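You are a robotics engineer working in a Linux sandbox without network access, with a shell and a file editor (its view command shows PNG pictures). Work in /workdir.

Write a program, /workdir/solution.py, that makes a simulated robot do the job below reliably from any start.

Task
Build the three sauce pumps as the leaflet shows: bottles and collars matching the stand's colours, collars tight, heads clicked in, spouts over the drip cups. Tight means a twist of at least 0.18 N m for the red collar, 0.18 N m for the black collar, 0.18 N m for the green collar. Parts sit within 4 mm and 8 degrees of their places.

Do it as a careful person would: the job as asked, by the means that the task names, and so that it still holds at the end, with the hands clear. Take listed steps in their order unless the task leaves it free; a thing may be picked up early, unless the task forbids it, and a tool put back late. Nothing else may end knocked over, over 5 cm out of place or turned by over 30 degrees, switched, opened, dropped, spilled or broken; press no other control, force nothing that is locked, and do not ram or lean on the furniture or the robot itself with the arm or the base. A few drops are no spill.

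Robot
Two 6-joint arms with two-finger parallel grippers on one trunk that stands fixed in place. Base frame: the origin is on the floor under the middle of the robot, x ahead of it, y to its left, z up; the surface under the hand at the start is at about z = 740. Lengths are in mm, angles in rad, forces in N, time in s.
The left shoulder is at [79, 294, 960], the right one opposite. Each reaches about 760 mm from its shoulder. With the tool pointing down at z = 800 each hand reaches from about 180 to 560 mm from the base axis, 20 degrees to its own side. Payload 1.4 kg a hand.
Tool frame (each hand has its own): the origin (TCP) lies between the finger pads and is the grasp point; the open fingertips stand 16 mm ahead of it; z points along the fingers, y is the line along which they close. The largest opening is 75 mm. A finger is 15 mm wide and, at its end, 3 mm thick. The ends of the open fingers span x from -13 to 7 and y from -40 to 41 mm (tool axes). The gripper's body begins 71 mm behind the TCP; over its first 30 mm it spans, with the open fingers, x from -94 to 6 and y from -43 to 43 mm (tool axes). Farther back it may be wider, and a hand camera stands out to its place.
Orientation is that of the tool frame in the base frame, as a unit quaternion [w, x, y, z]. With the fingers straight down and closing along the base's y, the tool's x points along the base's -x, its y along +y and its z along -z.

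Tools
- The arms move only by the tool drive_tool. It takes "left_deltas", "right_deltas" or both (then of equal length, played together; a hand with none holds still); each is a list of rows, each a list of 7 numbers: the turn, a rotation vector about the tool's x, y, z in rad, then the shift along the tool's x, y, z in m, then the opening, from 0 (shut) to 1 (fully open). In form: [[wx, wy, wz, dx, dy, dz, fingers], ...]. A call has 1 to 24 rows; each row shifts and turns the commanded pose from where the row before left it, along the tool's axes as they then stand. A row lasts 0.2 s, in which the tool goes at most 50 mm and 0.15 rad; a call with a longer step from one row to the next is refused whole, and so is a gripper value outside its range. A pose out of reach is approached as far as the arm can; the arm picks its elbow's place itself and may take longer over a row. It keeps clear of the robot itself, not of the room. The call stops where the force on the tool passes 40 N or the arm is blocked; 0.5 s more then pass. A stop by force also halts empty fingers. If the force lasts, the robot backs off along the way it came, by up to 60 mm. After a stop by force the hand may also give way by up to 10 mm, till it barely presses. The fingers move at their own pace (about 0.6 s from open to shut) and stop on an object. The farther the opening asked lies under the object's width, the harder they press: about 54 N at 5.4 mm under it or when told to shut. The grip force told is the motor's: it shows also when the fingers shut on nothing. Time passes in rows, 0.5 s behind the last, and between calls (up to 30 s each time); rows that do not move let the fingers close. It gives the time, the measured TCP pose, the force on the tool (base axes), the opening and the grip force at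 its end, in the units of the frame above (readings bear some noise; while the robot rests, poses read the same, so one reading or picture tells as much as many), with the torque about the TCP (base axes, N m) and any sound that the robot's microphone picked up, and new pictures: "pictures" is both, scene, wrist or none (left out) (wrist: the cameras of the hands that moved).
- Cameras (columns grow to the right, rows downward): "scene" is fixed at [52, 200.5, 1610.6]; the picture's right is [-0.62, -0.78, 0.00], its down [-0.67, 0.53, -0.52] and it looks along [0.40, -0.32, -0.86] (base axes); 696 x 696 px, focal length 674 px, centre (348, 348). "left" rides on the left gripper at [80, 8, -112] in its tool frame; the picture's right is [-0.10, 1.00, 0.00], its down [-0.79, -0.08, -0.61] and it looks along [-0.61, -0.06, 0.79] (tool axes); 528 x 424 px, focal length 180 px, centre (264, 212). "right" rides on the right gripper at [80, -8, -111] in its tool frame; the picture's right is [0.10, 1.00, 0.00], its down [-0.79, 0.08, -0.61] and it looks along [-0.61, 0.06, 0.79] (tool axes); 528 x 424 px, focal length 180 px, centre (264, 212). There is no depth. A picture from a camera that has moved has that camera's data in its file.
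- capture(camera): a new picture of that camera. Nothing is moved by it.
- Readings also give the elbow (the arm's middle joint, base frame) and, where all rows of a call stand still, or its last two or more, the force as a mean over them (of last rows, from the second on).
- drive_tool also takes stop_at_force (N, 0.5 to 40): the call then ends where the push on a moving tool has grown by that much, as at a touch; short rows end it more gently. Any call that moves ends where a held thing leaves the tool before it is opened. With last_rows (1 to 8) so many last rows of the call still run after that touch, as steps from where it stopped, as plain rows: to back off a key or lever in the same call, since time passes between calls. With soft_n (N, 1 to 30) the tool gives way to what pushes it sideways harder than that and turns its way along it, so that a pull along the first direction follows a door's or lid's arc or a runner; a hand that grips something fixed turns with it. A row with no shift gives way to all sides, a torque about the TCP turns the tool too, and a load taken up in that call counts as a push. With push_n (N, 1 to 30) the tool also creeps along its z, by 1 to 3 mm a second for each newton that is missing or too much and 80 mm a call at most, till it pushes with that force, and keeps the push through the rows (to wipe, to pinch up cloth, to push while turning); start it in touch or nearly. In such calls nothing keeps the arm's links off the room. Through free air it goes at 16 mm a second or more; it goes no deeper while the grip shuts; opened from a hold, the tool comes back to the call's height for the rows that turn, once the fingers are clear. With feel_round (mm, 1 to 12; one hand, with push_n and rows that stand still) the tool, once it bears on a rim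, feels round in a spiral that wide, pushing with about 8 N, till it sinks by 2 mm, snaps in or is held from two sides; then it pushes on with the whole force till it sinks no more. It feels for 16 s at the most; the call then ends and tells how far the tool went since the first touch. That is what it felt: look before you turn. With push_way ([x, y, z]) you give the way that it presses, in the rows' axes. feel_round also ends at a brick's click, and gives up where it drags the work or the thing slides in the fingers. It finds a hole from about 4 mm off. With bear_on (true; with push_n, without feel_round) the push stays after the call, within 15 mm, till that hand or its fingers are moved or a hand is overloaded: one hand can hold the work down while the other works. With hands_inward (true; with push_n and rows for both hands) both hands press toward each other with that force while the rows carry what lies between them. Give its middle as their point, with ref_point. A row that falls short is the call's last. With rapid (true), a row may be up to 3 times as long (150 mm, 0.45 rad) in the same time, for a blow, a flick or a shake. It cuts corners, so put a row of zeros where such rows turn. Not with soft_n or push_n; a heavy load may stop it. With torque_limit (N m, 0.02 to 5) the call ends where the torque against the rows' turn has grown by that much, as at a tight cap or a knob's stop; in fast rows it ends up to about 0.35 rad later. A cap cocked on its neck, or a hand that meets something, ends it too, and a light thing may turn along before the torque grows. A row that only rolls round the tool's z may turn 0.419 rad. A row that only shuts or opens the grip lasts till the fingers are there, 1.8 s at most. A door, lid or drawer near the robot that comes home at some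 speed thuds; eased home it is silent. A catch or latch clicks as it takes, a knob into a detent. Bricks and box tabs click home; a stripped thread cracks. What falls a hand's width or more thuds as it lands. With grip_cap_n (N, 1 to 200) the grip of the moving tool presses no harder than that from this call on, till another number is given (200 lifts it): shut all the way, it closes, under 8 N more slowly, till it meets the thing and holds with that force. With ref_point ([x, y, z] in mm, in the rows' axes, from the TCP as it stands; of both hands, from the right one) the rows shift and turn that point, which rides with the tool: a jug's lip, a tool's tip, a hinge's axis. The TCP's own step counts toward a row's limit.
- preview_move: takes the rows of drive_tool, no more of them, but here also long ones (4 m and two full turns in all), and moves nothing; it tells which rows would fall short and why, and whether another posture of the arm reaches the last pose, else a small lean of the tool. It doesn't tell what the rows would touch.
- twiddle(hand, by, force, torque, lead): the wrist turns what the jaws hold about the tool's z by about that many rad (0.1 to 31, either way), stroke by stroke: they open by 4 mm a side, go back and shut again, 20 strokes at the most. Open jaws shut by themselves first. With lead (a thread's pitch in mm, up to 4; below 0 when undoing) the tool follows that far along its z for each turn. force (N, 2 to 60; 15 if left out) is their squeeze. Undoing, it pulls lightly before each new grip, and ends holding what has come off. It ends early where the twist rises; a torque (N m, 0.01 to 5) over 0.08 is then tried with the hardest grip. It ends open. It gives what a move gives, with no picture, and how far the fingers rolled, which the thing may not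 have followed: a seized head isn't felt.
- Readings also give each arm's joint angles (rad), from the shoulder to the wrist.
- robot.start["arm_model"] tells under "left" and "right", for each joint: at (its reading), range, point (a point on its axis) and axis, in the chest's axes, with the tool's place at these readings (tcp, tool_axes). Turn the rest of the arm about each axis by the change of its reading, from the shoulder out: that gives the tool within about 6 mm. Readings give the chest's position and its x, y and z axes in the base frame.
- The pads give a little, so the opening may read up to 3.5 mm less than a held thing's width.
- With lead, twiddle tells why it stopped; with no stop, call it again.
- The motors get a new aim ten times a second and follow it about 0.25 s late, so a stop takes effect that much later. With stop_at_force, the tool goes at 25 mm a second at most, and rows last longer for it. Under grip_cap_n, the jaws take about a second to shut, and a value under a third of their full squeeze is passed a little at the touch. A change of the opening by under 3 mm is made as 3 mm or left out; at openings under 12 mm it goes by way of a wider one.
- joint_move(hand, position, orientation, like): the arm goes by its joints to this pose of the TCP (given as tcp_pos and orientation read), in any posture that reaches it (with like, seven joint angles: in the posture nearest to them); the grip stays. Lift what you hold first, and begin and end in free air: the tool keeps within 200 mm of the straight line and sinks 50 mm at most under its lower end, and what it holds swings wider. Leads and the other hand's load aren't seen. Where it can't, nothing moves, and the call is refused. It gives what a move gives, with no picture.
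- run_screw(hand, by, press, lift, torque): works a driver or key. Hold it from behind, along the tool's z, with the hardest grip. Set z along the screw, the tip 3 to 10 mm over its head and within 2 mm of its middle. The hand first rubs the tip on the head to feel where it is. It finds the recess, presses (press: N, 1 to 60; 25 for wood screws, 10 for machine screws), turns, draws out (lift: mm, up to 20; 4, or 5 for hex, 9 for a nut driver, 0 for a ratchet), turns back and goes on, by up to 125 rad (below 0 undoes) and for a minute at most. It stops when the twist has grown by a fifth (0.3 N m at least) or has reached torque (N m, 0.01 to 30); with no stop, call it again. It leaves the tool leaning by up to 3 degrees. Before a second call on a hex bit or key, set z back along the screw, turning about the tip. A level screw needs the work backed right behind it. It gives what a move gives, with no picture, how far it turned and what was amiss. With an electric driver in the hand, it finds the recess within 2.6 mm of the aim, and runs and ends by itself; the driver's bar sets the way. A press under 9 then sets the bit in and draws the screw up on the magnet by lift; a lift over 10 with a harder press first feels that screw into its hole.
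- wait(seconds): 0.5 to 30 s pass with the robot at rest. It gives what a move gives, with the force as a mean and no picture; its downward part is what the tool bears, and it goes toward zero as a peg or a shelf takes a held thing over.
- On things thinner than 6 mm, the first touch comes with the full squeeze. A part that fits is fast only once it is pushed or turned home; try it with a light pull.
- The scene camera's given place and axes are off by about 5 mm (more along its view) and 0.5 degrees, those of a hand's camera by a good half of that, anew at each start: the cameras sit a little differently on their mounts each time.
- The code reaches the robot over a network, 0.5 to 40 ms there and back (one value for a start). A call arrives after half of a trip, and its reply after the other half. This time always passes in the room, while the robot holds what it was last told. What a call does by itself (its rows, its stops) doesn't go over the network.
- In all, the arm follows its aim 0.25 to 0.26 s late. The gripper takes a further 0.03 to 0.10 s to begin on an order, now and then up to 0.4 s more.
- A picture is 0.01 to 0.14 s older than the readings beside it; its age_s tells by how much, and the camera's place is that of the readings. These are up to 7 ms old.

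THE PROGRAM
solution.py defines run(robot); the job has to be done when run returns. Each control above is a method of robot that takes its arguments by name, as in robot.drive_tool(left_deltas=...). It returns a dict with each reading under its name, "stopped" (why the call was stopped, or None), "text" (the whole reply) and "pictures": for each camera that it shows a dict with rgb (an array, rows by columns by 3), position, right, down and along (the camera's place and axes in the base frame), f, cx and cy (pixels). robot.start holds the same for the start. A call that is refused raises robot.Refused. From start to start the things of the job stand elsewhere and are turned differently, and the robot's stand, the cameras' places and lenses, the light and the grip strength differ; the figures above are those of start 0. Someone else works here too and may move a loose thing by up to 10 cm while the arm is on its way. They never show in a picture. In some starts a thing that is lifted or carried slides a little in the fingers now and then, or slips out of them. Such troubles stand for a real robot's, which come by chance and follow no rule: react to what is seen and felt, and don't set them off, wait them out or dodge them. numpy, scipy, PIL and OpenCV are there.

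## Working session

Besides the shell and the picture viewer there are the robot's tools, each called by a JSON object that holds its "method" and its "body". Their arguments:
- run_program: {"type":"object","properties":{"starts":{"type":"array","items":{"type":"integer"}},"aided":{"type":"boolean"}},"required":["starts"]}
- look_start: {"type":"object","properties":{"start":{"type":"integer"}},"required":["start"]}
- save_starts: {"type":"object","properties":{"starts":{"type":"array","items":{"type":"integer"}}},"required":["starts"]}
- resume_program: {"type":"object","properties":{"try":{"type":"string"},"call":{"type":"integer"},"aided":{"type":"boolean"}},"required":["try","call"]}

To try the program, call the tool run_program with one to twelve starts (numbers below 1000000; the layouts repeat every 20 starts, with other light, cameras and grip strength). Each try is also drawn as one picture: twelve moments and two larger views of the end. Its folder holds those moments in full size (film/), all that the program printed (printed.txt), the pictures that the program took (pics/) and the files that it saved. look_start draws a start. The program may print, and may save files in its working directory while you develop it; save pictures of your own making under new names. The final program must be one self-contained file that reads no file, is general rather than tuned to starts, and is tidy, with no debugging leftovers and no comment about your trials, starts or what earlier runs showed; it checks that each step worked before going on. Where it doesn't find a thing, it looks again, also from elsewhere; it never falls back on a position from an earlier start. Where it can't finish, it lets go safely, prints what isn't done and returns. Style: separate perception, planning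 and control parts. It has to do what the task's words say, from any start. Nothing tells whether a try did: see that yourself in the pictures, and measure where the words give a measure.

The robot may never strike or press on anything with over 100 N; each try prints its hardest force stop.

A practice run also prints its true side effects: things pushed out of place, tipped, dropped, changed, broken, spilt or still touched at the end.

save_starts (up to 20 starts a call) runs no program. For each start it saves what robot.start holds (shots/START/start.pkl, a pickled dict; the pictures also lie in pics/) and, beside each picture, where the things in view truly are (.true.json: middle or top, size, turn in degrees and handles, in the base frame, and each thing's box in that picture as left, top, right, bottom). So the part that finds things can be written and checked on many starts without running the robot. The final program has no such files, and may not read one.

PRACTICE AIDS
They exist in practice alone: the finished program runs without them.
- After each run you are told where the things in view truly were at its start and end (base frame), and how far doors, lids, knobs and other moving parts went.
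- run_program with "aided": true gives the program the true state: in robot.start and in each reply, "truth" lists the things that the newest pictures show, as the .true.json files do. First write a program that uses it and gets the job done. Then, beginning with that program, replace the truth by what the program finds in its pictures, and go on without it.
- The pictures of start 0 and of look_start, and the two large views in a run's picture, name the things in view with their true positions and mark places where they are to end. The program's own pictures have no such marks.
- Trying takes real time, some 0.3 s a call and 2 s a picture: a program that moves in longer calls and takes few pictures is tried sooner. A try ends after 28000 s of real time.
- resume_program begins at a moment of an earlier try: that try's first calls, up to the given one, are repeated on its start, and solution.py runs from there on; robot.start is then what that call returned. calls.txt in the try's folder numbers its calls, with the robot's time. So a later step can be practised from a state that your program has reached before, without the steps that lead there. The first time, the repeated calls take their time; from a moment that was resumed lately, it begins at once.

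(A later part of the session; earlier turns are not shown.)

```bash
cd /workdir; cat src/e_world.py src/f_track.py src/g_paths.py
```

```text
from d_vision import *
from dbg import P, D6, snap, tell_truth, describe, checkpoint  #dbg

# ======================================================================================================================
# Perception: what is known of the room, and where the hands' cameras are in it
# ======================================================================================================================


class World:
    """unseen holds room that is shunned till it has been looked at, and doubted the places where a part was not."""

    def __init__(self, base_pose):
        self.base_pose = base_pose
        self.arms = [ArmState(name, base_pose) for name in ("left", "right")]
        self.parts, self.obstacles, self.unseen, self.doubted = [], [], [], []
        self.scene_pose = None
        self.rejected = []  #dbg

    def bodies(self, without=()):
        """All that rests in the room."""
        held = [arm.held for arm in self.arms]
        return FIXTURE + self.obstacles + [p for p in self.parts if p not in held and p not in without]

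    def all_but(self, part):
        """Everything else that may hide a part, held things too."""
        return FIXTURE + self.obstacles + [p for p in self.parts if p is not part]

    def other(self, arm):
        return self.arms[1 - self.arms.index(arm)]

    def missing(self):
        return list((Counter(KIT) - Counter(part.kind for part in self.parts)).elements())

    def loose(self):
        return [body for body in self.bodies() if isinstance(body, Part) and body.station is None]

    def seated(self, name, colour):
        return next((part for part in self.parts if part.kind.name == name and part.station == colour), None)

    def stack(self, name, colour):
        """The parts of a pump that guide the named one, the foremost first."""
        return [self.seated(guide, colour) for guide in FITTINGS[name].guides]

    def spot(self, name, colour, level):
        """The point at a level on the axis along which the named part goes in."""
        for guide in self.stack(name, colour)[:1]:
            return apply(guide.pose, on_axis(level - guide.pose[2, 3]))
        return np.array([RING_X if name == CUP.name else POCKET_X, STATION_Y[colour], level])

    def forget(self, part):
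        self.parts.remove(part)
        self.doubted.append(part.middle)


def fit_mount(arm, pictures, openings):
    """Finds where the hand's camera sits from the outlines of the fingers."""
    views = [View(picture, arm.mount) for picture in pictures]

    def measure(pose, about):
        pairs = []
        for view, opening in zip(views, openings):
            view.pose, bodies = pose, GRIPPER.bodies(np.eye(4), opening)[:3]
            edges = Edges(view, bodies[:2], bodies)
            pairs.append((edges, -edges.jacobian(about)))
        return pairs

    return fit_pose(arm.mount, np.zeros(3), spread(0.1 * DEG, 1.5), measure, (5, 3, 2, 1, 0.7))


def hand_view(world, arm, picture, unsure=()):
    """A hand camera's picture with its true pose, found from what rests in it; the arm's calibration learns from it."""
    tool_in_camera = inverse(arm.mount)
    guess, pivot = arm.tool @ arm.mount, tool_in_camera[:3, 3]
    view = View(picture, guess, GRIPPER.bodies(tool_in_camera, arm.opening)[:3], world.other(arm).bodies())
    scene, doubt = world.bodies(), arm.model.doubt(arm.q)
    if arm.held:
        scene = scene + [Body(arm.held.shape, arm.tool @ arm.in_hand)]
    blur = view.focal * (np.sqrt(doubt.diagonal()[:3].max()) + np.sqrt(doubt.diagonal()[3:].max()) / 300)
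    marks = FIXTURE if len(Edges(view, FIXTURE, scene)) > 350 else world.bodies(unsure)
    fit = fit_camera(view, marks, scene, doubt, (2.5, 1.2, 0.7), pivot) if blur < 3.5 else Fit(guess, None)
    if fit.support < 0.45:
        first, view.pose = fit, guess
        search_camera(view, 4 * doubt, pivot)
        fit = max(first, fit_camera(view, marks, scene, doubt, (6, 3, 1.5, 1, 0.7), pivot), key=lambda f: f.support)
    view.located = fit.support > 0.33 and fit.count > 25
    view.pose, view.fit = fit.pose if view.located else guess, fit
    if view.located:
        arm.saw_tool_at(view.pose @ tool_in_camera, fit.information / 4 + np.linalg.inv(spread(0.1, 100)))
    return view


def scene_view(world, picture):
    view = View(picture, world.base_pose @ picture_pose(picture) if world.scene_pose is None else world.scene_pose)
    view.others = [body for arm in world.arms for body in arm.bodies()]
    return view


def locate_scene_camera(world, view):
    world.scene_pose = fit_camera(view, FIXTURE, world.bodies(), spread(0.03, 15), (8, 4, 2, 1, 0.7)).pose


def follow_board(world, view):
    """The board is loose. If the fixed camera shows it pushed, all that does not ride on it gets its new place."""
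    others = [body for body in world.all_but(None) if body not in FIXTURE]

    def fit(turn, way, widths):
        covariance = np.diag(np.square([1e-5, 1e-5, turn, way, way, 1e-3]))
        return fit_body([view], FIXTURE[0], others, covariance, widths, along=FIXTURE[1:])

    still, pushed = fit(1e-5, 1e-3, (1,)), fit(0.05, 20, (14, 7, 3, 1.5, 1))
    if pushed.support < max(0.3, still.support + 0.08):
        return
    back = inverse(pushed.pose)
    P('BOARD MOVED', pose_step(np.eye(4), pushed.pose) * D6, still.support, pushed.support)  #dbg
    view.pose = world.scene_pose = back @ world.scene_pose
    for body in world.obstacles + [part for part in world.loose() if ground(part.middle) < 0]:
        body.pose = back @ body.pose
    for arm in world.arms:
        arm.model.move_frame(back)
        arm.seen_miss = np.zeros(6)
from f_detect import *

# ======================================================================================================================
# Perception: keeping track of the parts that are known
# ======================================================================================================================

FINE, COARSE = (2.5, 1.2, 0.7, 0.6), (6, 3, 1.5, 1, 0.7)


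def farthest_shift(part, pose):
    """How far a part's surface would have to go for it to take this pose; a turn that does not show is left out."""
    points = part.kind.corners if part.kind.turns else np.outer([0, part.shape.corners[:, 2].max()], EZ)
    tilt = angle_between(part.pose[:3, 2], pose[:3, 2]) * part.shape.radius
    return max(norm(apply(pose, points) - apply(part.pose, points)).max(), tilt)


def refit_resting(world, part, views, turn=2 * DEG, way=1.5, may_flip=False):
    """Corrects the pose of a part that lies loose, if the views bear it out."""
    scene = world.all_but(part)
    fit = fit_part(views, part, scene, turn, way, (3, 1.5, 1, 0.7))
    if may_flip and part.kind.name in ("bottle", "drip cup", "collar"):
        rival = fit_part(views, Part(part.kind, flipped(part.kind, part.pose)), scene, turn, 2 * way, COARSE)
        P('  flip', fit.support, rival.support)  #dbg
        upright_bias = 0.05 * np.sign(np.round(part.pose[2, 2]))
        fit = rival if rival.support > fit.support + 0.02 + upright_bias else fit
    P('  refit', part.kind, pose_step(part.pose @ shift(part.shape.centre), fit.pose @ shift(part.shape.centre)) * D6, fit.count, fit.support)  #dbg
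    if fit.good:
        part.pose = fit.pose
    snap(views[0], [part], world.bodies(), 'refit', part.middle)  #dbg
    return fit


def refit_seated(world, part, views, pivot, way=1.5, rise=0.05, along=()):
    """Corrects the place of a part that stands plumb, and of those that go along with it."""
    turn = 0.02 if along or part.kind is not HEAD else 0.1
    scene = [body for body in world.all_but(part) if body not in along]
    fit = fit_body(views, part, scene, np.diag(np.square([0.0025, 0.0025, turn, way, way, rise])),
                   FINE if way < 3 else COARSE, pivot, along)
    P('  seated' if not along else '  track', part.kind, apply(fit.pose, pivot) - apply(part.pose, pivot), fit.count, fit.support)  #dbg
    if fit.support > 0.2 and fit.count > 8:
        motion = fit.pose @ inverse(part.pose)
        for body in (part, *along):
            body.pose = motion @ body.pose
    return fit


def track_stack(world, stack, view, level):
    """Corrects the place of a pump's parts as one."""
    return refit_seated(world, stack[0], [view], on_axis(level - stack[0].pose[2, 3]), along=stack[1:])


def fit_held(world, arm, view, swing, slide, fall, widths):
    """The held part's pose, if it may have swung between the pads, slid across the line of sight and sunk."""
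    part, tool = arm.held, arm.tool[:3, :3]
    sight = axes_from(apply(part.pose, arm.site) - view.eye, tool[:, 1])
    down = EZ - tool[:, 1] * tool[2, 1]
    covariance = block_diag(tool * np.square([0.7 * DEG, swing, 0.7 * DEG]) @ tool.T,
                            sight * np.square([slide, 0.5, 0.05]) @ sight.T + fall ** 2 * np.outer(down, down))
    return fit_body([view], part, world.all_but(part), covariance, widths, arm.site)


def set_held(arm, pose):
    P('  in hand', arm.held.kind, pose_step(arm.in_hand @ shift(arm.site), inverse(arm.tool) @ pose @ shift(arm.site)) * D6)  #dbg
    arm.held.pose, arm.in_hand = pose, inverse(arm.tool) @ pose


def refit_held(world, arm, view, swing=0.7 * DEG):
    fit = fit_held(world, arm, view, swing, 1.2, 0, FINE)
    if fit.good:
        set_held(arm, fit.pose)
    return fit


def notice_slip(world, arm, view):
    """Corrects the held part's pose in the hand only if another one fits clearly better; tells whether it did."""
    firm = fit_held(world, arm, view, 0.3 * DEG, 0.4, 0, FINE[1:])
    slipped = max((fit_held(world, arm, view, *doubt) for doubt in (
        (3 * DEG, 1.0, 2.0, FINE), (8 * DEG, 1.5, 6.0, COARSE), (20 * DEG, 2.0, 10.0, (12, *COARSE)))),
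        key=lambda fit: fit.support)
    moved = farthest_shift(arm.held, slipped.pose)
    P('  slip?', firm.count, firm.support, slipped.count, slipped.support, moved)  #dbg
    slid = slipped.good and slipped.support > firm.support + 0.07 and moved > 1
    if slid:
        set_held(arm, slipped.pose)
    snap(view, [arm.held], world.all_but(None), 'slipped' if slid else 'held', arm.held.middle)  #dbg
    return slid


def set_depth(arm, view, point, level):
    """Moves the held part along the line of sight till this point of it lies at a level that is known."""
    sight = apply(arm.held.pose, point) - view.eye
    rise = np.clip(level - apply(arm.held.pose, point)[2], -6, 6)
    set_held(arm, shift(rise * sight * sight[2] / (sight[2] ** 2 + 0.02 * sight @ sight)) @ arm.held.pose)


def check_loose_parts(world, views, low, high):
    """Corrects the loose parts between two corners, and strikes out those that the views show to be gone."""
    for part in world.loose():
        near = best_views(views, part, 5) if (part.middle > low).all() and (part.middle < high).all() else []
        if near:
            fit = refit_resting(world, part, near, 4 * DEG, 2.5)
            if fit.count > 60 and fit.support < 0.3:
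                world.parts.remove(part)
                P('  struck out', part.kind, part.middle)  #dbg


def seat_of(world, part, colour):
    """The pose, nearest in its heading, at which a part sits in a pump."""
    name = part.kind.name
    level = {"collar": TIGHT_LEVEL, "head": CLICKED_LEVEL}[name] if part.fast else FITTINGS[name].seat
    return upright(world.spot(name, colour, level), heading(part.pose[:3, 0]))


def spout_miss(head):
    """The angle by which a head has to turn for its spout to be over the cup."""
    return wrap(SPOUT_HEADING - heading(head.pose[:3, 0]))


def sits_right(world, part, views):
    """Whether the views bear out that a part sits in its pump; its pose follows them."""
    seat = part.pose = seat_of(world, part, part.station)
    seated = refit_seated(world, part, views, part.shape.centre, 2.0)
    free = fit_body(views, part, world.all_but(part), spread(10 * DEG, 5), COARSE)
    P('  sits?', part.kind, part.pose[:3, 3] - seat[:3, 3], np.degrees(heading(part.pose[:3, 0])), seated.count, seated.support, 'free', free.support, pose_step(part.pose, free.pose) * D6, tell_truth(part))  #dbg
    snap(views[0], [part], world.bodies(), 'sits', part.middle)  #dbg
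    if free.good and free.support > seated.support + 0.12 and farthest_shift(part, free.pose) > 4:
        part.pose = free.pose
        return False
    return seated.support > 0.2 and np.abs(part.pose[:2, 3] - seat[:2, 3]).max() < 3.5


def recognise_seated(world):
    """Gives a station to each part that was taken for loose but sits in an empty place of a pump."""
    for name, colour in itertools.product(FITTINGS, STATION_Y):
        for part in world.loose():
            if part.kind.name == name and part.kind.colour in ("", colour) and all(world.stack(name, colour)):
                if part.kind is SPRING and part.pose[2, 2] < 0:
                    part.pose = flipped(SPRING, part.pose)
                if not world.seated(name, colour) and farthest_shift(part, seat_of(world, part, colour)) < 3.5:
                    part.station = colour
from f_track import *

# ======================================================================================================================
# Planning: clearances, paths and places to look from
# ======================================================================================================================


def clearances(points, bodies, reach):
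    """The distance from each point to the table or the nearest body, cut off at reach."""
    flat = points.reshape(-1, 3)
    out = np.minimum(flat[:, 2] - TABLE_Z, reach)
    low, high = flat.min(0) - reach, flat.max(0) + reach
    for body in bodies:
        corners = apply(body.pose, body.shape.corners)
        a, b = corners.min(0), corners.max(0)
        if (a < high).all() and (b > low).all():
            near = np.flatnonzero(flat[:, 2] < b[2] + reach)
            near = near[((flat[near, :2] > a[:2] - reach) & (flat[near, :2] < b[:2] + reach)).all(-1)]
            if len(near):
                out[near] = np.minimum(out[near], body.distance(flat[near], reach))
    return out.reshape(points.shape[:-1])


def tool_pose(position, azimuth, pitch, roll=0.0):
    """Fingers down, then tipped outward by pitch toward the azimuth and rolled about themselves."""
    return frame(rot_about(EZ, azimuth) @ rot_about(EY, np.pi - np.asarray(pitch)) @ rot_about(EZ, roll), position)


class Space:
    """The room as one arm, with what it holds, has to keep clear of it."""

    def __init__(self, world, arm, without=()):
        self.arm = arm
        self.bodies = world.bodies(without) + world.unseen + world.other(arm).bodies()
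        self.points = GRIPPER.points(arm.opening)
        if arm.held:
            self.points = np.vstack([self.points, apply(arm.in_hand, arm.held.skin)])

    def link_clearance(self, q, reach):
        joints = self.arm.model.links(q)
        spots = [(1, 2, t, LINK_RADII[1]) for t in (0.3, 0.55, 0.8)] + [(2, 3, 0, 42), (2, 3, 1, 35), (3, 4, 1, 42)]
        centres = np.stack([joints[:, a] + t * (joints[:, b] - joints[:, a]) for a, b, t, _ in spots], 1)
        return (clearances(centres, self.bodies, reach + LINK_RADII[1]) - [spot[3] for spot in spots]).min(1)

    def clearance(self, q, reach):
        hand = clearances(apply(self.arm.model.tool(q), self.points), self.bodies, reach).min(1)
        return np.minimum(hand, self.link_clearance(q, reach))


def joint_way(a, b):
    """About how far the hand's outer parts travel between two postures."""
    return norm((b - a) * (480, 420, 380, 230, 170, 110))


def plan_path(space, goal, margin=18.0):
    """Postures from the arm's present one to the goal, with free straight ways between them; None without any."""
    model, ends = space.arm.model, np.array([space.arm.q, goal])
    tools, end_room = model.tool(ends), space.clearance(ends, margin)
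    moved = [shift(h * EZ) @ tools for h in (30, 70, 130)] + [tools @ shift(-d * EZ) for d in (40, 100)]
    lifted, room = model.solve(np.concatenate(moved))
    folded = np.concatenate([ends + (0, a, b, c, 0, 0) for a, b, c in (
        (-0.12, 0, 0), (-0.3, 0, 0.15), (-0.6, 0.3, 0.2), (-0.9, 0.6, 0.2), (-0.2, -0.3, 0.3))])
    nodes = np.vstack([ends, lifted[room > 0.02], np.clip(folded, JOINT_LOW + 0.08, JOINT_HIGH - 0.08)])

    def needed(q):
        away = joint_way(q[:, None], ends)
        return np.minimum(margin, (end_room - 1.5 + 0.12 * away).min(1)) - 1e-6

    def free(a, b):
        q = np.linspace(a, b, int(joint_way(a, b) / 14) + 2)
        return all((space.clearance(part, margin) >= needed(part)).all() for part in (q[1::4], q))

    cost, checked = joint_way(nodes[:, None], nodes) + 40, {}
    while True:
        distance, previous = dijkstra(np.where(np.isfinite(cost), cost, 0), indices=0, return_predecessors=True)
        if not np.isfinite(distance[1]):
            return None
        route = [1]
        while route[0] != 0:
            route.insert(0, previous[route[0]])
        for a, b in zip(route, route[1:]):
            if (a, b) not in checked:
                checked[a, b] = free(nodes[a], nodes[b])
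            if not checked[a, b]:
                cost[a, b] = cost[b, a] = np.inf
                break
        else:
            return nodes[route]


def plan_retreat(space):
    """A short way up or back that keeps the hand clearest of all, from wherever it has stopped."""
    arm, shares = space.arm, np.linspace(0, 1, 7)[:, None]
    back, options = -arm.tool[:3, 2], []
    for length, way in itertools.product((70, 35), unit([EZ, EZ + back, back, EZ + unit(arm.root - arm.tool[:3, 3])])):
        q, room = arm.model.solve(shift(shares * length * way) @ arm.model.tool(arm.q))
        if room.min() > min(room[0], 0.02) - 0.01:
            clearance = space.clearance(q, 12)
            options.append((clearance[1:].min() + clearance.mean() + length / 35, q))
    return max(options, key=lambda option: option[0], default=(0, np.array([arm.q, arm.q])))[1]


def sight_quality(view, points, poses, mask):
    """From 0 to 1: how well a camera at each of the poses would show each point; mask is where its own hand stands."""
    pixels, depth = view.project(points, poses)
    column, row = np.moveaxis(np.clip(pixels, 0, view.size - 1).astype(int), -1, 0)
    off_axis = norm(pixels - view.centre) / view.focal
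    return view.inside(pixels, depth, 14) * ~mask[row, column] / (1 + (depth * (1 + 0.25 * off_axis) / 300) ** 3)


def plan_look(world, arm, sample_view, points, earlier, heights, random):
    """Postures, the best first, from which the hand's camera shows these points well and from new sides.

    earlier lists the eye and the quality at each point of the views that there are already.
    """
    count, space = 1500, Space(world, arm)
    low, high = points.min(0)[:2] - (230, 170), points.max(0)[:2] + (40, 170)
    position = np.c_[random.uniform(low, high, (count, 2)), random.uniform(*heights, count)]
    azimuth = heading(position - arm.root) + random.uniform(-0.8, 0.8, count)
    tools = tool_pose(position, azimuth, random.uniform(-0.3, 0.9, count), random.uniform(-2.2, 2.2, count))
    q, room = arm.model.solve(tools)
    usable = (room > 0.1) & (norm((position - arm.root)[:, :2]) > 260)
    q, cameras = q[usable], tools[usable] @ arm.mount
    if not len(q):
        return
    quality = sight_quality(sample_view, points, cameras, sample_view.covered(sample_view.own_hand, 8))
    directions = unit(cameras[:, None, :3, 3] - points)
    worth = quality / (1 + sum(seen for _, seen in earlier) ** 2 / 4)
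    for eye, seen in earlier:
        worth = worth * (1 - np.minimum(1, 1.5 * seen) * np.exp(12 * (np.sum(directions * unit(eye - points), -1) - 1)))
    effort = 1 + joint_way(q, arm.q) / 2500
    best = np.argsort(-worth.sum(1) / effort)[:60]
    best = best[space.clearance(q[best], 30) >= 25][:20]
    gain = np.array([worth[k] @ in_sight(space.bodies, cameras[k, :3, 3], points) for k in best])
    for k in np.argsort(-gain / effort[best]):
        yield q[best[k]], gain[k]


def in_sight(bodies, eye, points, depth=25.0):
    """Whether nothing stands between the eye and each point, the last bit of the way aside."""
    return first_hits(bodies, eye, points - eye)[0] > 1 - depth / norm(points - eye)
```

```bash
cd /workdir; cat src/h_grasps.py src/i_plans.py
```

```text
from g_paths import *

# ======================================================================================================================
# Planning: how a part is taken, and by way of which resting places it gets to its goal
# ======================================================================================================================

PAD_X, FINGER_ROOM, WAYS_IN = -1.0, 6.0, np.array([40.0, 52, 65, 80, 95])
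REGRASP_COST, NO_WAY = 4.0, 1e3


@dataclass
class Grips:
    """A table of grips: the tool's pose in the part's frame, the width between the pads, and what speaks against it."""
    tools: np.ndarray
    widths: np.ndarray
    costs: np.ndarray
    sites: np.ndarray


def grip_sites(kind):
    """Places to pinch: the point, the closing directions, the width there and a cost."""
    def around(axis, count, span):
        return list(rot_about(axis, np.arange(count) * span / count) @ (EY if axis is not EY else EX))

    if kind.name == "drip cup":
        return [(on_axis(CUP_HEIGHT - 1), [EY], 2 * CUP_RADIUS, 0)]
    if kind.name == "bottle":
        return [(on_axis(z), [EY], 2 * BOTTLE_HALF, cost) for z, cost in ((68, 0), (54, 0.2), (36, 0.4))] + [
            (on_axis(BOTTLE_HEIGHT - 7), around(EZ, 6, np.pi / 2), 2 * NECK_RADIUS, 0.8)]
    if kind.name == "tube":
        return [(on_axis(z), [EY], 2 * TUBE_RADIUS, cost) for z, cost in ((106, 0), (111, 0.1), (115, 0.5), (80, 0.3))
                ] + [(on_axis(z), [EY], 8, cost) for z, cost in ((48, 1.0), (30, 1.5), (12, 2.0))]
    if kind.name == "collar":
        return [(on_axis(z), [EY], 2 * COLLAR_RADIUS, cost) for z, cost in ((9, 0), (12, 0.6))]
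    if kind.name == "spring":
        return [(on_axis(z), [EY], 2 * SPRING_RADIUS, cost) for z, cost in ((28, 0), (22, 0.1), (32, 0.5))]
    knob, spout = on_axis((STEM_HEIGHT + HEAD_HEIGHT) / 2), SPOUT_BEND - SPOUT_ROOT
    return ([(knob + z * EZ, around(EZ, 24, 2 * np.pi), 2 * KNOB_RADIUS, cost) for z, cost in ((1, 0), (-5, 0.6))] +
            [(knob + 10.5 * way, [EZ, -EZ], HEAD_HEIGHT - STEM_HEIGHT, 1.2) for way in (EY, -EY, -EX)] +
            [(SPOUT_ROOT + t * spout, around(unit(spout), 16, 2 * np.pi), 2 * SPOUT_RADIUS, cost)
             for t, cost in ((0.37, 0.6), (0.62, 1.4))] +
            [(on_axis(16), around(EZ, 12, 2 * np.pi), 2 * STEM_RADIUS, 1.0)])


def make_grips(kind):
    rows = []
    for site, closings, width, cost in grip_sites(kind):
        for closing, (depth, extra) in itertools.product(closings, ((3, 0), (7, 0.1), (10.5, 0.4), (12.5, 1.2))):
            start = -EZ if abs(closing[2]) < 0.9 else EY
            axes = rot_about(closing, np.arange(24 if kind.turns == 1 else 36) * (15 if kind.turns == 1 else 10) * DEG)
            axes = axes @ axes_from(start - closing * (start @ closing), closing)
            tools = frame(axes, site - axes @ (PAD_X, 0, depth))
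            hand = apply(tools, np.vstack([GRIPPER.points(width + 0.5), GRIPPER.finger_points(width + 5)]))
            free = kind.shape.distance(hand.reshape(-1, 3), 1).reshape(hand.shape[:2]).min(1) > -0.3
            rows += [(tool, width, cost + extra, site) for tool in tools[free]]
    return Grips(*map(np.array, zip(*rows)))


GRIP_TABLES = {}


def grips_of(kind):
    if kind.name not in GRIP_TABLES:
        GRIP_TABLES[kind.name] = make_grips(kind)
    return GRIP_TABLES[kind.name]


def symmetries(kind):
    """The motions in a part's own frame that leave it looking the same."""
    count = kind.turns or 30
    turns = upright(np.zeros(3), np.arange(count) * 2 * np.pi / count)
    flip = frame(rot(np.pi * EX), on_axis(SPRING_HEIGHT))
    return np.concatenate([turns, turns @ flip]) if kind is SPRING else turns


@dataclass(eq=False)
class Berth:
    """A pose at which a part lies or may be let go; the straight way down to it is lift long.

    At a final berth or in a holder, something guides the part, so that this way is the only one.
    """
    pose: np.ndarray
    lift: float = 25.0
    cost: float = 0.0
    final: bool = False
    in_holder: bool = False

    @property
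    def guided(self):
        return self.final or self.in_holder


@dataclass
class Hold:
    """One way to take a part from a berth or to leave it there."""
    arm: ArmState
    berth: Berth
    tool: np.ndarray
    part_pose: np.ndarray
    width: float
    site: np.ndarray
    hand_way: np.ndarray = None
    part_way: np.ndarray = None
    opening: float = 0.0


def posture_cost(arm, tools):
    q, room = arm.model.solve(tools)
    return np.where(room > 0.03, 1.5 * (1 - ramp(room, 0.03, 0.3)) ** 2, NO_WAY), q


def crowding(clearance):
    return np.where(clearance > 0.6, 1.5 * (1 - ramp(clearance, 0.6, 5)) ** 2, NO_WAY)


class Table:
    """What each grip costs one arm at one berth, for each of the part's symmetries."""

    def __init__(self, router, arm, berth, grips):
        self.router, self.arm, self.berth, self.grips = router, arm, berth, grips
        self.part_poses = berth.pose @ router.symmetries
        self.costs = np.full((len(grips.tools), len(self.part_poses)), NO_WAY)
        grip, turn = np.nonzero(router.above_ground(berth, grips, self.part_poses))
        tools = self.part_poses[turn] @ grips.tools[grip]
        if len(tools):
            here, _ = posture_cost(arm, tools)
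            above, _ = posture_cost(arm, shift(berth.lift * EZ) @ tools)
            slant = 1 + tools[:, 2, 2]
            self.costs[grip, turn] = here + 0.5 * above + berth.cost + 1.2 * slant + 0.8 * np.maximum(-tools[:, 2, 0], 0)
            for failed in router.failed:
                unlike = norm(pose_step(failed, tools) / np.repeat([0.35, 15], 3))
                self.costs[grip, turn] += 2.5 * np.exp(-unlike ** 2)
        self.checked, self.holds = np.zeros(self.costs.shape, bool), {}

    def best(self):
        return self.costs.min(1)

    def hold(self, grip):
        turn = self.costs[grip].argmin()
        return self.holds.get((grip, turn))

    def examine(self, grip, rank):
        """Brings the room into the cost of this grip and of its rivals; rank is each grip's cost elsewhere."""
        turn = self.costs[grip].argmin()
        if self.checked[grip, turn]:
            pose = self.part_poses[turn]
            hold = Hold(self.arm, self.berth, pose @ self.grips.tools[grip], pose, self.grips.widths[grip],
                        apply(pose, self.grips.sites[grip]))
            self.costs[grip, turn] += self.router.find_ways(hold)
            self.holds[grip, turn] = hold
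            return
        total = np.where(self.checked, np.inf, self.costs + rank[:, None])
        total[grip, turn] = -1
        batch = np.argsort(total, axis=None)[:150]
        grips, turns = np.unravel_index(batch[total.ravel()[batch] < NO_WAY], total.shape)
        tools = self.part_poses[turns] @ self.grips.tools[grips]
        self.costs[grips, turns] += crowding(self.router.hand_clearance(tools, self.grips.widths[grips] + 5))
        self.checked[grips, turns] = True


def hand_points(tools, openings):
    """Points on the hand at tool poses, each with its own opening."""
    side = np.zeros((len(GRIPPER.points(0)), 3))
    side[:2 * len(GRIPPER.finger_skin), 1] = np.repeat([0.5, -0.5], len(GRIPPER.finger_skin))
    local = GRIPPER.points(0) + np.reshape(openings, (-1, 1, 1)) * side
    return local @ np.swapaxes(tools[:, :3, :3], 1, 2) + tools[:, None, :3, 3]


class Router:
    """Plans the grips and resting places by which one part gets to one of its goals.

    It shuns the tool poses that have failed, and plans as if the parts that it is ignoring were gone.
    """

    def __init__(self, world, part, goals, random, failed=(), ignoring=()):
        self.world, self.part, self.kind, self.goals, self.random = world, part, part.kind, goals, random
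        self.failed = failed
        self.grips, self.symmetries = grips_of(part.kind), symmetries(part.kind)
        self.bodies = world.bodies([part, *ignoring])
        self.loose = [b for b in self.bodies if isinstance(b, Part) and b.station is None]
        self.firm = [b for b in self.bodies if b not in self.loose]
        self.tables, self.ground_cache, self.stops = {}, {}, []

    def above_ground(self, berth, grips, part_poses):
        """Which grips keep the hand's outermost points above the part's own lowest level."""
        floor = TABLE_Z if berth.final or berth not in self.stops else float(ground(berth.pose[:3, 3]))
        key = (id(grips), *np.round(berth.pose[2, :3], 3), round(berth.pose[2, 3] - floor, 1))
        if key not in self.ground_cache:
            up = np.einsum("sj,gjk->gsk", part_poses[:, 2], grips.tools)
            lowest = (up[..., :3] @ GRIPPER.extremes.T).min(-1) + up[..., 3]
            tips = up[..., 3] + up[..., 2] * FINGERTIP - np.abs(up[..., 1]) * (grips.widths[:, None] / 2 + 5)
            self.ground_cache[key] = np.minimum(lowest, tips) > floor + 0.5
        return self.ground_cache[key]

    def hand_clearance(self, tools, openings, bodies=None):
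        points = hand_points(tools, openings)
        bulk = np.where(np.arange(points.shape[1]) < 2 * len(GRIPPER.finger_skin), 0, 3.0)
        return (clearances(points, self.bodies if bodies is None else bodies, 9) - bulk).min(1)

    def find_ways(self, hold):
        """Fills in how the open hand and the held part come and go; gives what that adds to the cost."""
        back, own = -hold.tool[:3, 2], Body(self.kind.shape, hold.part_pose)
        space, steps = Space(self.world, hold.arm, [self.part]), np.array([0, 0.1, 0.25, 0.45, 0.7, 1])[:, None]
        space.bodies = self.bodies

        def along(way, shares):
            tools = shift(shares * way) @ hold.tool
            posture, q = posture_cost(hold.arm, tools)
            return tools, posture.max() + crowding(space.link_clearance(q[[0, -1]], 15).min() - 6)

        def far_enough(direction):
            ways = WAYS_IN[:, None] * direction
            tools = np.repeat(shift(ways) @ hold.tool, 3, 0)
            room = own.distance(hand_points(tools, np.tile((0, 25, 50), len(ways))).reshape(-1, 3), 12)
            return ways[np.argmax(np.r_[room.reshape(len(ways), -1).min(1)[:-1] > 10, True])]

        options = []
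        for way, room in itertools.product(map(far_enough, unit([back, back + EZ, EZ])), (FINGER_ROOM, 3)):
            opening = min(hold.width + 2 * room, MAX_OPENING)
            tools, cost = along(way, steps)
            if cost < NO_WAY:
                cost += 0.5 * crowding(self.hand_clearance(tools, opening).min()) + 0.1 * (FINGER_ROOM - room)
                cost += crowding(own.distance(hand_points(tools, opening).reshape(-1, 3), 9).min() + 1.5)
                options.append((cost, way, opening))
        hand_cost, hold.hand_way, hold.opening = min(options, key=lambda option: option[0], default=(NO_WAY, None, 0))
        if hand_cost >= NO_WAY:
            return NO_WAY
        options, skin = [], apply(hold.part_pose, self.kind.skin)
        for extra, way in self.part_ways(hold):
            shares = np.linspace(0, 1, int(norm(way) / 7) + 2)[:, None]
            tools, cost = along(way, shares)
            if cost < NO_WAY and self.hand_clearance(tools, hold.width).min() > 0.3:
                if not hold.berth.guided:
                    swept = skin + (shares * way)[:, None]
                    firm, loose = (clearances(swept, bodies, 8).min(1) for bodies in (self.firm, self.loose))
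                    cost += NO_WAY * (firm.min() < min(firm[0], 0) - 1.5 or firm[-1] < 4)
                    cost += 0.4 * np.clip(min(loose[0], 0) - 1 - loose.min(), 0, 6)
                options.append((cost + extra, way))
                if cost < 0.5:
                    break
        part_cost, hold.part_way = min(options, key=lambda option: option[0], default=(NO_WAY, None))
        return 0.3 * (hand_cost + part_cost) if part_cost < NO_WAY else NO_WAY

    def part_ways(self, hold):
        yield 0, hold.berth.lift * EZ
        if not hold.berth.guided and hold.berth not in self.stops:
            sideways = circle_points(np.zeros(3), EZ, 1, 10)[0]
            yield 1, 45 * unit(EZ - hold.tool[:3, 2])
            for length, rise in ((45, 30), (70, 22), (110, 22)):
                for way in sideways[np.argsort(sideways[:, 0])]:
                    yield 1.5 + length / 50, length * way + rise * EZ

    def table(self, arm, berth, grips):
        if (arm, berth, id(grips)) not in self.tables:
            self.tables[arm, berth, id(grips)] = Table(self, arm, berth, grips)
        return self.tables[arm, berth, id(grips)]

    def add_stops(self, count):
        """Free places on the board at which the part may be put down for another grip."""
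        rests = [up for up in self.kind.rests if up[2] > -0.9 or self.kind.turns == 1]
        rests = [up for up in rests if up[2] < 0.9 or self.kind.name not in ("tube", "head")]
        rests = [up for up in rests if up[2] > 0.9 or self.kind.name not in ("collar", "spring")]
        if self.kind.name == "bottle" and self.part.pose[2, 2] > 0.7:
            rests = rests[:1]
        spots = np.c_[self.random.uniform((-135, -335), (125, 335), (1500, 2)), np.zeros(1500)]
        spots = spots[ground(spots) == 0]
        turns = rot_about(EZ, self.random.uniform(0, 2 * np.pi, len(spots))) @ np.array(
            [rot_between(up, EZ) if up[2] > -0.9 else rot(np.pi * EX) for up in rests])[np.arange(len(spots)) % len(rests)]
        poses = frame(turns, spots - turns @ self.kind.shape.centre)
        corners = apply(poses, self.kind.corners)
        poses = shift(-corners[..., 2].min(1)[:, None] * EZ) @ poses
        poses = poses[(np.abs(corners[..., :2]) < BOARD_HALF - 8).all((1, 2))]
        outline = apply(poses, self.kind.skin[::4])
        room = np.minimum.reduce([body.distance(outline.reshape(-1, 3), 40) for body in self.bodies[1:]])
        room = room.reshape(len(poses), -1).min(1)
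        for k in np.argsort(-room * self.random.uniform(0.6, 1, len(room)))[:count]:
            if room[k] > 8:
                self.stops.append(Berth(poses[k], cost=0.02 * (40 - room[k]) + 1.5 * (poses[k][2, 2] < -0.9)))

    def _cheapest(self, grips, arms, first):
        """The cheapest chain of (table, grip, each grip's cost elsewhere) as far as the tables know, and its cost."""
        def lowest(entries):
            costs = np.array([cost for cost, _ in entries])
            return costs.min(0), [entries[k][1] for k in costs.argmin(0)]

        def onward(arm, table_of, stop_costs):
            entries = [(table_of(goal).best(), (goal, None)) for goal in self.goals]
            entries += [(table_of(stop).best() + cost, (stop, rest)) for stop, (cost, rest) in stop_costs.items()]
            return lowest(entries)

        def leaving(berth, ahead):
            options = []
            for arm, (cost, links) in ahead.items():
                rank = cost + self.grips.costs
                total = self.table(arm, berth, self.grips).best() + rank
                options.append((total.min(), arm, total.argmin(), rank, links[total.argmin()]))
            return min(options, key=lambda option: option[0])

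        def chain(berth, option):
            _, arm, grip, rank, link = option
            taken = self.table(arm, berth, self.grips)
            return [(taken, grip, rank)] + arrival(arm, self.grips, grip, link, taken.best() + self.grips.costs)

        def arrival(arm, table, grip, link, rank):
            berth, rest = link
            return [(self.table(arm, berth, table), grip, rank)] + (chain(berth, rest) if rest else [])

        stop_costs = {}
        for _ in range(3 if self.stops else 1):
            ahead = {arm: onward(arm, lambda b: self.table(arm, b, self.grips), stop_costs) for arm in self.world.arms}
            earlier, stop_costs = stop_costs, {}
            for stop in self.stops:
                option = leaving(stop, ahead)
                stop_costs[stop] = (option[0] + REGRASP_COST, option)
        if first:
            option = leaving(first, {arm: ahead[arm] for arm in arms})
            return option[0], chain(first, option)
        cost, links = onward(arms[0], lambda b: self.table(arms[0], b, grips), earlier)
        return cost[0], arrival(arms[0], grips, 0, links[0], np.zeros(1))

    def _search(self, grips, arms, first, limit):
        for _ in range(limit):
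            cost, chain = self._cheapest(grips, arms, first)
            if cost >= NO_WAY:
                break
            open_links = [link for link in chain if link[0].hold(link[1]) is None]
            if not open_links:
                return cost, [table.hold(grip) for table, grip, _ in chain]
            for table, grip, rank in open_links:
                before = table.costs[grip].min()
                table.examine(grip, rank)
                if table.costs[grip].min() > before + 1:
                    break
        return NO_WAY, []

    def _plan(self, grips, arms, first):
        best = self._search(grips, arms, first, 150)
        if best[0] > REGRASP_COST + 3:
            if best[0] >= NO_WAY or not self.stops:
                self.add_stops(60)
            best = min(best, self._search(grips, arms, first, 400), key=lambda result: result[0])
        return best

    def aim_at_free_places(self, away_from=None):
        """Takes for its goals the free places on the board, those near a point aside."""
        self.add_stops(90)
        self.goals = [stop for stop in self.stops if away_from is None or norm(stop.pose[:3, 3] - away_from) > 130]
        return self

    def plan_taking(self):
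        """The cost and the holds, taking and leaving by turns, from where the part lies."""
        return self._plan(self.grips, self.world.arms, berth_of(self.part))

    def plan_leaving(self, arm):
        """The same for a part that the arm holds already."""
        held = Grips(inverse(arm.in_hand)[None], np.array([arm.opening + 1]), np.zeros(1), arm.site[None])
        return self._plan(held, [arm], None)


def berth_of(part):
    """Where a part lies, and how far it has to go straight up to be free."""
    axis = apply(part.pose, np.outer(np.linspace(0, part.shape.corners[:, 2].max(), 12), EZ))
    holder = {TUBE: (RACK_X, RACK_TOP), SPRING: (PEG_X, PEG_TOP), HEAD: (SOCKET_X, SOCKET_TOP)}.get(part.kind)
    if holder and abs(part.pose[2, 2]) > 0.85:
        x, top = holder
        if any(((norm(axis[:, :2] - (x, y)) < 8) & (np.abs(axis[:, 2] - top) < 8)).any() for y in HOLDER_YS):
            return Berth(part.pose, top + 14 - axis[:, 2].min(), in_holder=True)
    if any(norm(part.middle[:2] - (POCKET_X, y)) < 30 for y in STATION_Y.values()):
        lowest = apply(part.pose, part.kind.corners)[:, 2].min()
        return Berth(part.pose, max(FITTINGS[part.kind.name].mouth + 14 - lowest, 25), in_holder=True)
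    return Berth(part.pose, 45.0)
from h_grasps import *

# ======================================================================================================================
# Planning: where parts go in the pumps, and the strokes that turn them there
# ======================================================================================================================


def spout_headings(world, head, colour):
    """Headings from which the spout can be swung over its cup without meeting another pump."""
    others = [part for part in world.parts if part.station not in (None, colour)]
    headings = [SPOUT_HEADING]
    for way in (1, -1):
        for angle in SPOUT_HEADING + way * np.arange(1, 14) * 10 * DEG:
            pose = upright(world.spot("head", colour, FITTINGS["head"].seat), angle)
            if clearances(apply(pose, head.skin), others, 10).min() < 8:
                break
            headings.append(angle)
    return np.array(headings)


def berths_in_pump(world, part, colour):
    name = part.kind.name
    fitting = FITTINGS[name]
    headings = spout_headings(world, part, colour) if part.kind is HEAD else [SPOUT_HEADING]
    return [Berth(upright(world.spot(name, colour, fitting.seat + drop), angle),
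                  max(fitting.mouth + 12 - fitting.seat - drop, 25), drop / 10 + 0.4 * abs(angle - SPOUT_HEADING), True)
            for drop in fitting.drops for angle in headings]


def plumb(pose, point):
    """The pose stood upright about a point in its own frame."""
    return turned(pose, rot_between(pose[:3, 2], EZ), apply(pose, point))


def tool_over(arm, tip, target):
    """The tool's pose at which the held part stands plumb with its tip at the target."""
    pose = plumb(arm.held.pose, tip)
    if arm.held.kind.turns == 4:
        pose = turned(pose, rot(-wrap(heading(pose[:3, 0]), np.pi / 2) * EZ), apply(pose, tip))
    return shift(target - apply(pose, tip)) @ pose @ inverse(arm.in_hand)


def plan_sighting(world, arm, sample_view, stack, mouth):
    """A pose beside the mouth from which the hand's camera sees the most of it past the held part; None without any."""
    tools = np.array([tool_over(arm, np.zeros(3), point) for point in circle_points(mouth + 12 * EZ, EZ, 28, 8)[0]])
    q, room = arm.model.solve(tools)
    free = (room > 0.02) & (Space(world, arm).clearance(q, 8) > 5)

    def shown(tool):
        view = copy.copy(sample_view)
        view.pose = tool @ arm.mount
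        return len(Edges(view, stack[:1], stack + [Body(arm.held.shape, tool @ arm.in_hand)]))

    return max(tools[free], key=shown, default=None)


@dataclass
class Stroke:
    """A grip about a seated part's axis, given for an axis through the origin, and the angle that it can swing by."""
    arm: ArmState
    grip: np.ndarray
    hand_way: np.ndarray
    opening: float
    angle: float


def plan_stroke(world, part, centre, width, wanted):
    """The grip at the centre that turns a part best by the wanted angle about the vertical; None without any."""
    step, opening, options = 5 * DEG, width + 2 * FINGER_ROOM, []
    for arm, tilt, depth in itertools.product(world.arms, np.arange(0, 71, 10) * DEG, (6, 10)):
        space = Space(world, arm, [part])
        space.bodies = world.bodies([part])
        azimuths = heading(centre - arm.root) + np.copysign(step, wanted) * np.arange(-26, 27)
        grips = tool_pose(np.zeros(3), azimuths, tilt) @ shift((-PAD_X, 0, -depth))
        tools = shift(centre) @ grips
        cost, q = posture_cost(arm, tools)
        usable = np.flatnonzero(cost < NO_WAY)
        if not len(usable):
            continue
        room = clearances(hand_points(tools[usable], opening), space.bodies, 10).min(1)
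        cost[usable] += crowding(room - 2) + crowding(space.link_clearance(q[usable], 15) - 6)
        for first in np.flatnonzero(cost < NO_WAY):
            worst = np.maximum.accumulate(cost[first:first + 1 + int(min(abs(wanted), 2.6) / step + 0.99)])
            angles = np.minimum(step * np.arange(len(worst)), abs(wanted))
            total = worst + 0.5 * np.maximum((abs(wanted) + 0.01) / (angles + 0.01), 1 + 2 * (angles < abs(wanted)))
            options.append((total.min() + 0.5 * tilt + 0.03 * depth, space, grips[first], angles[total.argmin()]))
    for cost, space, grip, angle in sorted(options, key=lambda option: option[0]):
        if cost >= NO_WAY:
            break
        for way in 50 * unit([EZ - grip[:3, 2], EZ, -grip[:3, 2]]):
            tools = shift(centre + np.linspace(0, 1, 7)[:, None] * way) @ grip
            shut = part.distance(hand_points(tools[:1], width + 2)[0], 3).min()
            if shut > 0 and posture_cost(space.arm, tools)[0].max() < NO_WAY and clearances(
                    hand_points(tools, opening), space.bodies + [part], 4).min() > 2.5:
                return Stroke(space.arm, grip, way, opening, np.copysign(angle, wanted))
    return None
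```

```bash
cd /workdir; cat src/j_control.py src/k_looking.py
```

```text
from i_plans import *

# ======================================================================================================================
# Control
# ======================================================================================================================

HOME = np.array([-0.75, -0.1, 1.75, 1.2, 1.57, -0.4])
LIGHT_PUSH, SINK_PER_ROW = 3.0, 1.9


class Setback(Exception):
    """A step did not come off; the job looks again, about the place if one is given, and tries anew."""

    def __init__(self, reason, place=None):
        super().__init__(reason)
        self.place = place


def reading_pose(reply, name):
    w, x, y, z = reply[f"{name}_orientation"]
    return frame(Rotation.from_quat([x, y, z, w]).as_matrix(), reply[f"{name}_tcp_pos"])


class Controller:
    """Drives the arms to poses on the board and keeps the world's record of them up to date."""

    def __init__(self, robot, world):
        self.robot, self.world = robot, world
        self.fingers = {arm: min(1.0, robot.start[f"{arm.name}_opening"] / MAX_OPENING) for arm in world.arms}
        self.reply = self._note(robot.start)
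        for arm in world.arms:
            arm.mount = inverse(reading_pose(robot.start, arm.name)) @ picture_pose(robot.start["pictures"][arm.name])

    def _note(self, reply):
        for arm in self.world.arms:
            arm.q = arm.chain.sharpen(np.delete(reply[f"{arm.name}_joint angles"], 2), reply[f"{arm.name}_tcp_pos"])
            arm.opening = reply[f"{arm.name}_opening"]
            if arm.held:
                arm.held.pose = arm.tool @ arm.in_hand
        return reply

    def picture(self, camera):
        return self.robot.capture(camera=camera)["pictures"][camera]

    def force(self, arm):  #dbg
        return np.array(self.reply.get(f"{arm.name}_mean force") or self.reply[f"{arm.name}_wrist_force"])  #dbg

    def twist(self, arm):
        return self.reply[f"{arm.name}_wrist_torque"][2]

    def heard_click(self):
        return any(sound in self.reply["text"].partition("heard")[2] for sound in ("snap", "click"))

    @staticmethod
    def check_reach(arm, steps):
        """Refuses rows that would stretch the arm out, since it cannot be steered there."""
        poses = itertools.accumulate(frame(rot(steps[:, :3]), steps[:, 3:]), np.matmul, initial=arm.chain.forward(arm.q))
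        bend = arm.chain.inverse(np.array(list(poses)))[0][:, 2] - ELBOW_SET
        if bend.min() < min(bend[0] - 0.02, LEAST_BEND - 0.06):
            raise Setback("out of reach")

    def drive(self, arm, steps, **options):
        """Plays rows of turn and shift, in rad and mm."""
        self.check_reach(arm, np.asarray(steps))
        rows = [[*map(float, step[:3]), *map(float, step[3:] / 1000), self.fingers[arm]] for step in np.asarray(steps)]
        for first in range(0, len(rows), 24):
            try:
                reply = self.robot.drive_tool(**{f"{arm.name}_deltas": rows[first:first + 24]}, **options)
            except self.robot.Refused as refusal:
                raise Setback(str(refusal)) from refusal
            self.reply = self._note(reply)
            self._check_hold(arm)
            if reply["stopped"]:
                raise Setback(reply["stopped"], arm.tool[:3, 3])

    def _check_hold(self, arm):
        part = arm.held
        if part and arm.opening < 2.5:
            self.world.parts.remove(part)
            arm.held = None
            raise Setback(f"the {part.kind} has left the hand", part.middle)
        if part and arm.opening < arm.held_width - 4:
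            arm.held_width = arm.opening
            raise Setback(f"the {part.kind} has shifted in the hand")

    def rest(self, arm, rows=2, **options):
        self.drive(arm, np.zeros((rows, 6)), **options)

    def set_fingers(self, arm, width, **options):
        self.fingers[arm] = float(np.clip(width / MAX_OPENING, 0, 1))
        self.rest(arm, 1, **options)

    def shut(self, arm, force):
        self.set_fingers(arm, 0, grip_cap_n=force)
        self.rest(arm)

    def release(self, arm, width):
        arm.held = None
        self.set_fingers(arm, width)
        self.rest(arm)

    @staticmethod
    def steps_along(arm, postures, pace, gentle=True):
        """Rows that lead through closely spaced postures at a pace in mm a row, starting and ending gently."""
        poses = arm.chain.forward(postures)
        small = pose_step(poses[:-1], poses[1:])
        length = np.r_[0, np.cumsum(np.maximum(norm(small[:, 3:]), min(pace, 40) / 0.12 * norm(small[:, :3])))] + 1e-9
        marks = [0.0]
        while marks[-1] < length[-1]:
            room = min(marks[-1], length[-1] - marks[-1])
            marks.append(marks[-1] + (min(pace, 8 + 0.7 * room) if gentle else pace))
        marks = np.array(marks) * length[-1] / marks[-1]
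        poses = arm.chain.forward(np.stack([np.interp(marks, length, column) for column in postures.T], -1))
        local = inverse(poses[:-1]) @ poses[1:]
        return np.c_[rotvec(local[:, :3, :3]), local[:, :3, 3]]

    def follow(self, arm, path, pace=40.0):
        """Goes through free air along straight ways between postures."""
        fine = np.vstack([np.linspace(a, b, 40) for a, b in zip([arm.q, *path[1:]], path[1:])])
        self.drive(arm, self.steps_along(arm, fine, pace))
        if joint_way(arm.q, path[-1]) > 14:
            self.drive(arm, self.steps_along(arm, np.linspace(arm.q, path[-1], 10), pace))

    def go(self, arm, posture):
        """Takes the arm to a posture by a free way, with the other arm out of it."""
        if posture is not HOME:
            self.park(self.world.other(arm))
        path = plan_path(Space(self.world, arm), posture)
        if path is None:
            raise Setback("no free way")
        self.follow(arm, path)

    def park(self, arm):
        if joint_way(arm.q, HOME) > 60:
            self.go(arm, HOME)

    def glide(self, arm, goal, pace=15.0, **options):
        """Moves the tool straight to a pose."""
        if arm.model.solve(goal)[1] < -0.03:
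            raise Setback("out of reach")
        start, end = arm.chain.forward(np.array([arm.q, arm.readings_for(goal)]))
        postures = arm.chain.inverse(blend(start, end, np.linspace(0, 1, 12)))[0]
        self.drive(arm, self.steps_along(arm, postures, pace, pace > 8), **options)

    def settle(self, arm, goal, tolerance=1.0, tries=3):
        """Glides to a pose in free air, and on till the readings agree with it."""
        for _ in range(tries):
            way, turn = gap_between(arm.tool, goal)
            if way < tolerance and turn < tolerance * 0.6 * DEG:
                return
            self.glide(arm, goal)

    @staticmethod
    def downward(arm, force):
        """The options of a call that pushes straight down."""
        return {"push_n": force, "push_way": [float(v) for v in -arm.tool[2, :3]]}

    def press(self, arm, force, rows):
        self.rest(arm, rows, **self.downward(arm, force))

    def sink(self, arm, distance):
        """Lowers the tool with a light push till it has gone that far or is held up; gives how far it went."""
        start, gone = arm.tool[2, 3], 0.0
        while gone < distance - 1.5:
            rows = int(np.clip((distance - gone) / SINK_PER_ROW + 0.5, 2, 12))
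            self.press(arm, LIGHT_PUSH, rows)
            before, gone = gone, start - arm.tool[2, 3]
            P('  sink', rows, gone - before, self.force(arm))  #dbg
            if gone - before < 0.4 * SINK_PER_ROW * rows:
                break
        return gone

    def swing(self, arm, centre, angle, **options):
        """Turns the tool about the vertical through a point."""
        angles = np.linspace(0, angle, int(abs(angle) / 0.1) + 3)[1:]
        postures = np.array([arm.q] + [arm.readings_for(turned(arm.tool, rot(a * EZ), centre)) for a in angles])
        self.drive(arm, self.steps_along(arm, postures, 40, False), **options)
from j_control import *

# ======================================================================================================================
# Control: looking
# ======================================================================================================================

WORK_LOW, WORK_HIGH = np.array([-232.0, -470, -9]), np.array([262.0, 450, 135])
ROOM_LOW, ROOM_HIGH = np.array([-260.0, -560, -6]), np.array([330.0, 660, 230])


def grid_over(low, high, step=40.0):
    x, y = np.meshgrid(np.arange(low[0], high[0] + 1, step), np.arange(low[1], high[1] + 1, step))
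    return np.stack([x, y, 0 * x + 10], -1).reshape(-1, 3)


class Lookout:
    """Takes pictures, moving the hands for them where need be, and brings the world's record in line with them."""

    def __init__(self, control, random):
        self.control, self.world, self.random = control, control.world, random
        self.last_view = {}

    def look(self, arm, *unsure):
        """A hand camera's view, located by what rests in it, the unsure parts aside."""
        before = arm.tool  #dbg
        view = self.last_view[arm] = hand_view(self.world, arm, self.control.picture(arm.name), unsure)
        if arm.held:
            arm.held.pose = arm.tool @ arm.in_hand
        P('  look' if view.located else 'NOT LOCATED', arm.name[0], view.fit.count, view.fit.support, pose_step(before, arm.tool) * D6)  #dbg
        return view

    def glance(self, arm):
        """A hand camera's view, placed by the readings alone."""
        return View(self.control.picture(arm.name), arm.tool @ arm.mount,
                    GRIPPER.bodies(inverse(arm.mount), arm.opening)[:3])

    def look_from_above(self):
        view = scene_view(self.world, self.control.picture("scene"))
        follow_board(self.world, view)
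        return view

    def find_mount(self, arm):
        pictures, openings = [], []
        for width in (MAX_OPENING, 25):
            self.control.set_fingers(arm, width)
            self.control.rest(arm)
            pictures.append(self.control.picture(arm.name))
            openings.append(arm.opening)
        arm.mount = fit_mount(arm, pictures, openings).pose

    def look_around(self, points, count, heights=(160, 240), arms=None, earlier=()):
        """Views of these points from new sides, by whichever hand gets the better ones."""
        views, bodies = [], self.world.bodies()

        def seen_from(view):
            quality = sight_quality(view, points, view.pose, view.covered(view.robot, 8))
            return view.eye, quality * in_sight(bodies, view.eye, points)

        seen = [seen_from(view) for view in earlier]
        for _ in range(count):
            options = [(gain * (1 if joint_way(arm.q, HOME) > 60 else 0.6), arm, q) for arm in arms or self.world.arms
                       for q, gain in plan_look(self.world, arm, self.last_view[arm], points, seen, heights, self.random)]
            for _, arm, q in sorted(options, key=lambda option: -option[0])[:8]:
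                try:
                    self.control.go(arm, q)
                except Setback:
                    continue
                view = self.look(arm)
                seen.append(seen_from(view))
                views += [view] * view.located
                break
        return views

    def survey(self):
        """Calibrates the arms and finds the leaflet, the heaps and the parts."""
        world, (left, right) = self.world, self.world.arms
        first = scene_view(world, self.control.robot.start["pictures"]["scene"])
        locate_scene_camera(world, first)
        behind = Shape(UNKNOWN).box((BOARD_HALF[0] + 30, -600, TABLE_Z), (400, 600, 300)).finish()
        beside = Shape(UNKNOWN).box((-300, BOARD_HALF[1] + 70, TABLE_Z), (400, 700, 190)).finish()
        world.unseen = [Body(behind, np.eye(4)), Body(beside, np.eye(4))]
        views = []
        for arm in world.arms:
            self.find_mount(arm)
            views.append(self.look(arm))
        views, points = [view for view in views if view.located], grid_over(WORK_LOW + 40, WORK_HIGH - 30)
        views += self.look_around(points[points[:, 1] > 80], 6, (190, 260), [left], views)
        views += self.look_around(points[points[:, 1] < 200], 2, (190, 260), [right], views)
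        views += self.look_around(points[points[:, 1] < 200], 7, (150, 230), [right], views)
        self.control.park(right)
        views.append(scene_view(world, self.control.picture("scene")))
        locate_scene_camera(world, views[-1])
        first.pose = world.scene_pose
        leaflet = find_leaflet(views + [first])
        world.obstacles, world.unseen = ([leaflet], []) if leaflet else ([], world.unseen[:1])
        find_missing(world, views, WORK_LOW, WORK_HIGH, ["bottle"])
        world.obstacles += find_heaps(world, views + [first], ROOM_LOW, ROOM_HIGH)
        find_missing(world, views, WORK_LOW, WORK_HIGH)
        P('SURVEY leaflet', leaflet and leaflet.pose[:3, 3], 'missing', *world.missing())  #dbg
        if world.missing():
            views += self.look_around(points, 5, (110, 200), earlier=views)
            find_missing(world, views, WORK_LOW, WORK_HIGH)
            P('SURVEY missing', *world.missing())  #dbg

    def search(self, place=None):
        """Takes stock anew of the parts about a place, or of all."""
        if place is None:
            low, high, points = WORK_LOW, WORK_HIGH, grid_over(WORK_LOW + 40, WORK_HIGH - 30)
        else:
            low, high = np.maximum(place - (160, 160, 400), WORK_LOW), np.minimum(place + (160, 160, 400), WORK_HIGH)
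            points = grid_over(low + 45, high - 45, 30)
        self.look_from_above()
        views = self.look_around(points, 14 if place is None else 5, (130, 230))
        for arm in self.world.arms:
            self.control.park(arm)
        views.append(self.look_from_above())
        check_loose_parts(self.world, views, low, high)
        find_missing(self.world, views, low, high + 50 * EZ)
        recognise_seated(self.world)
        P('SEARCHED', place, 'missing', *self.world.missing())  #dbg
```

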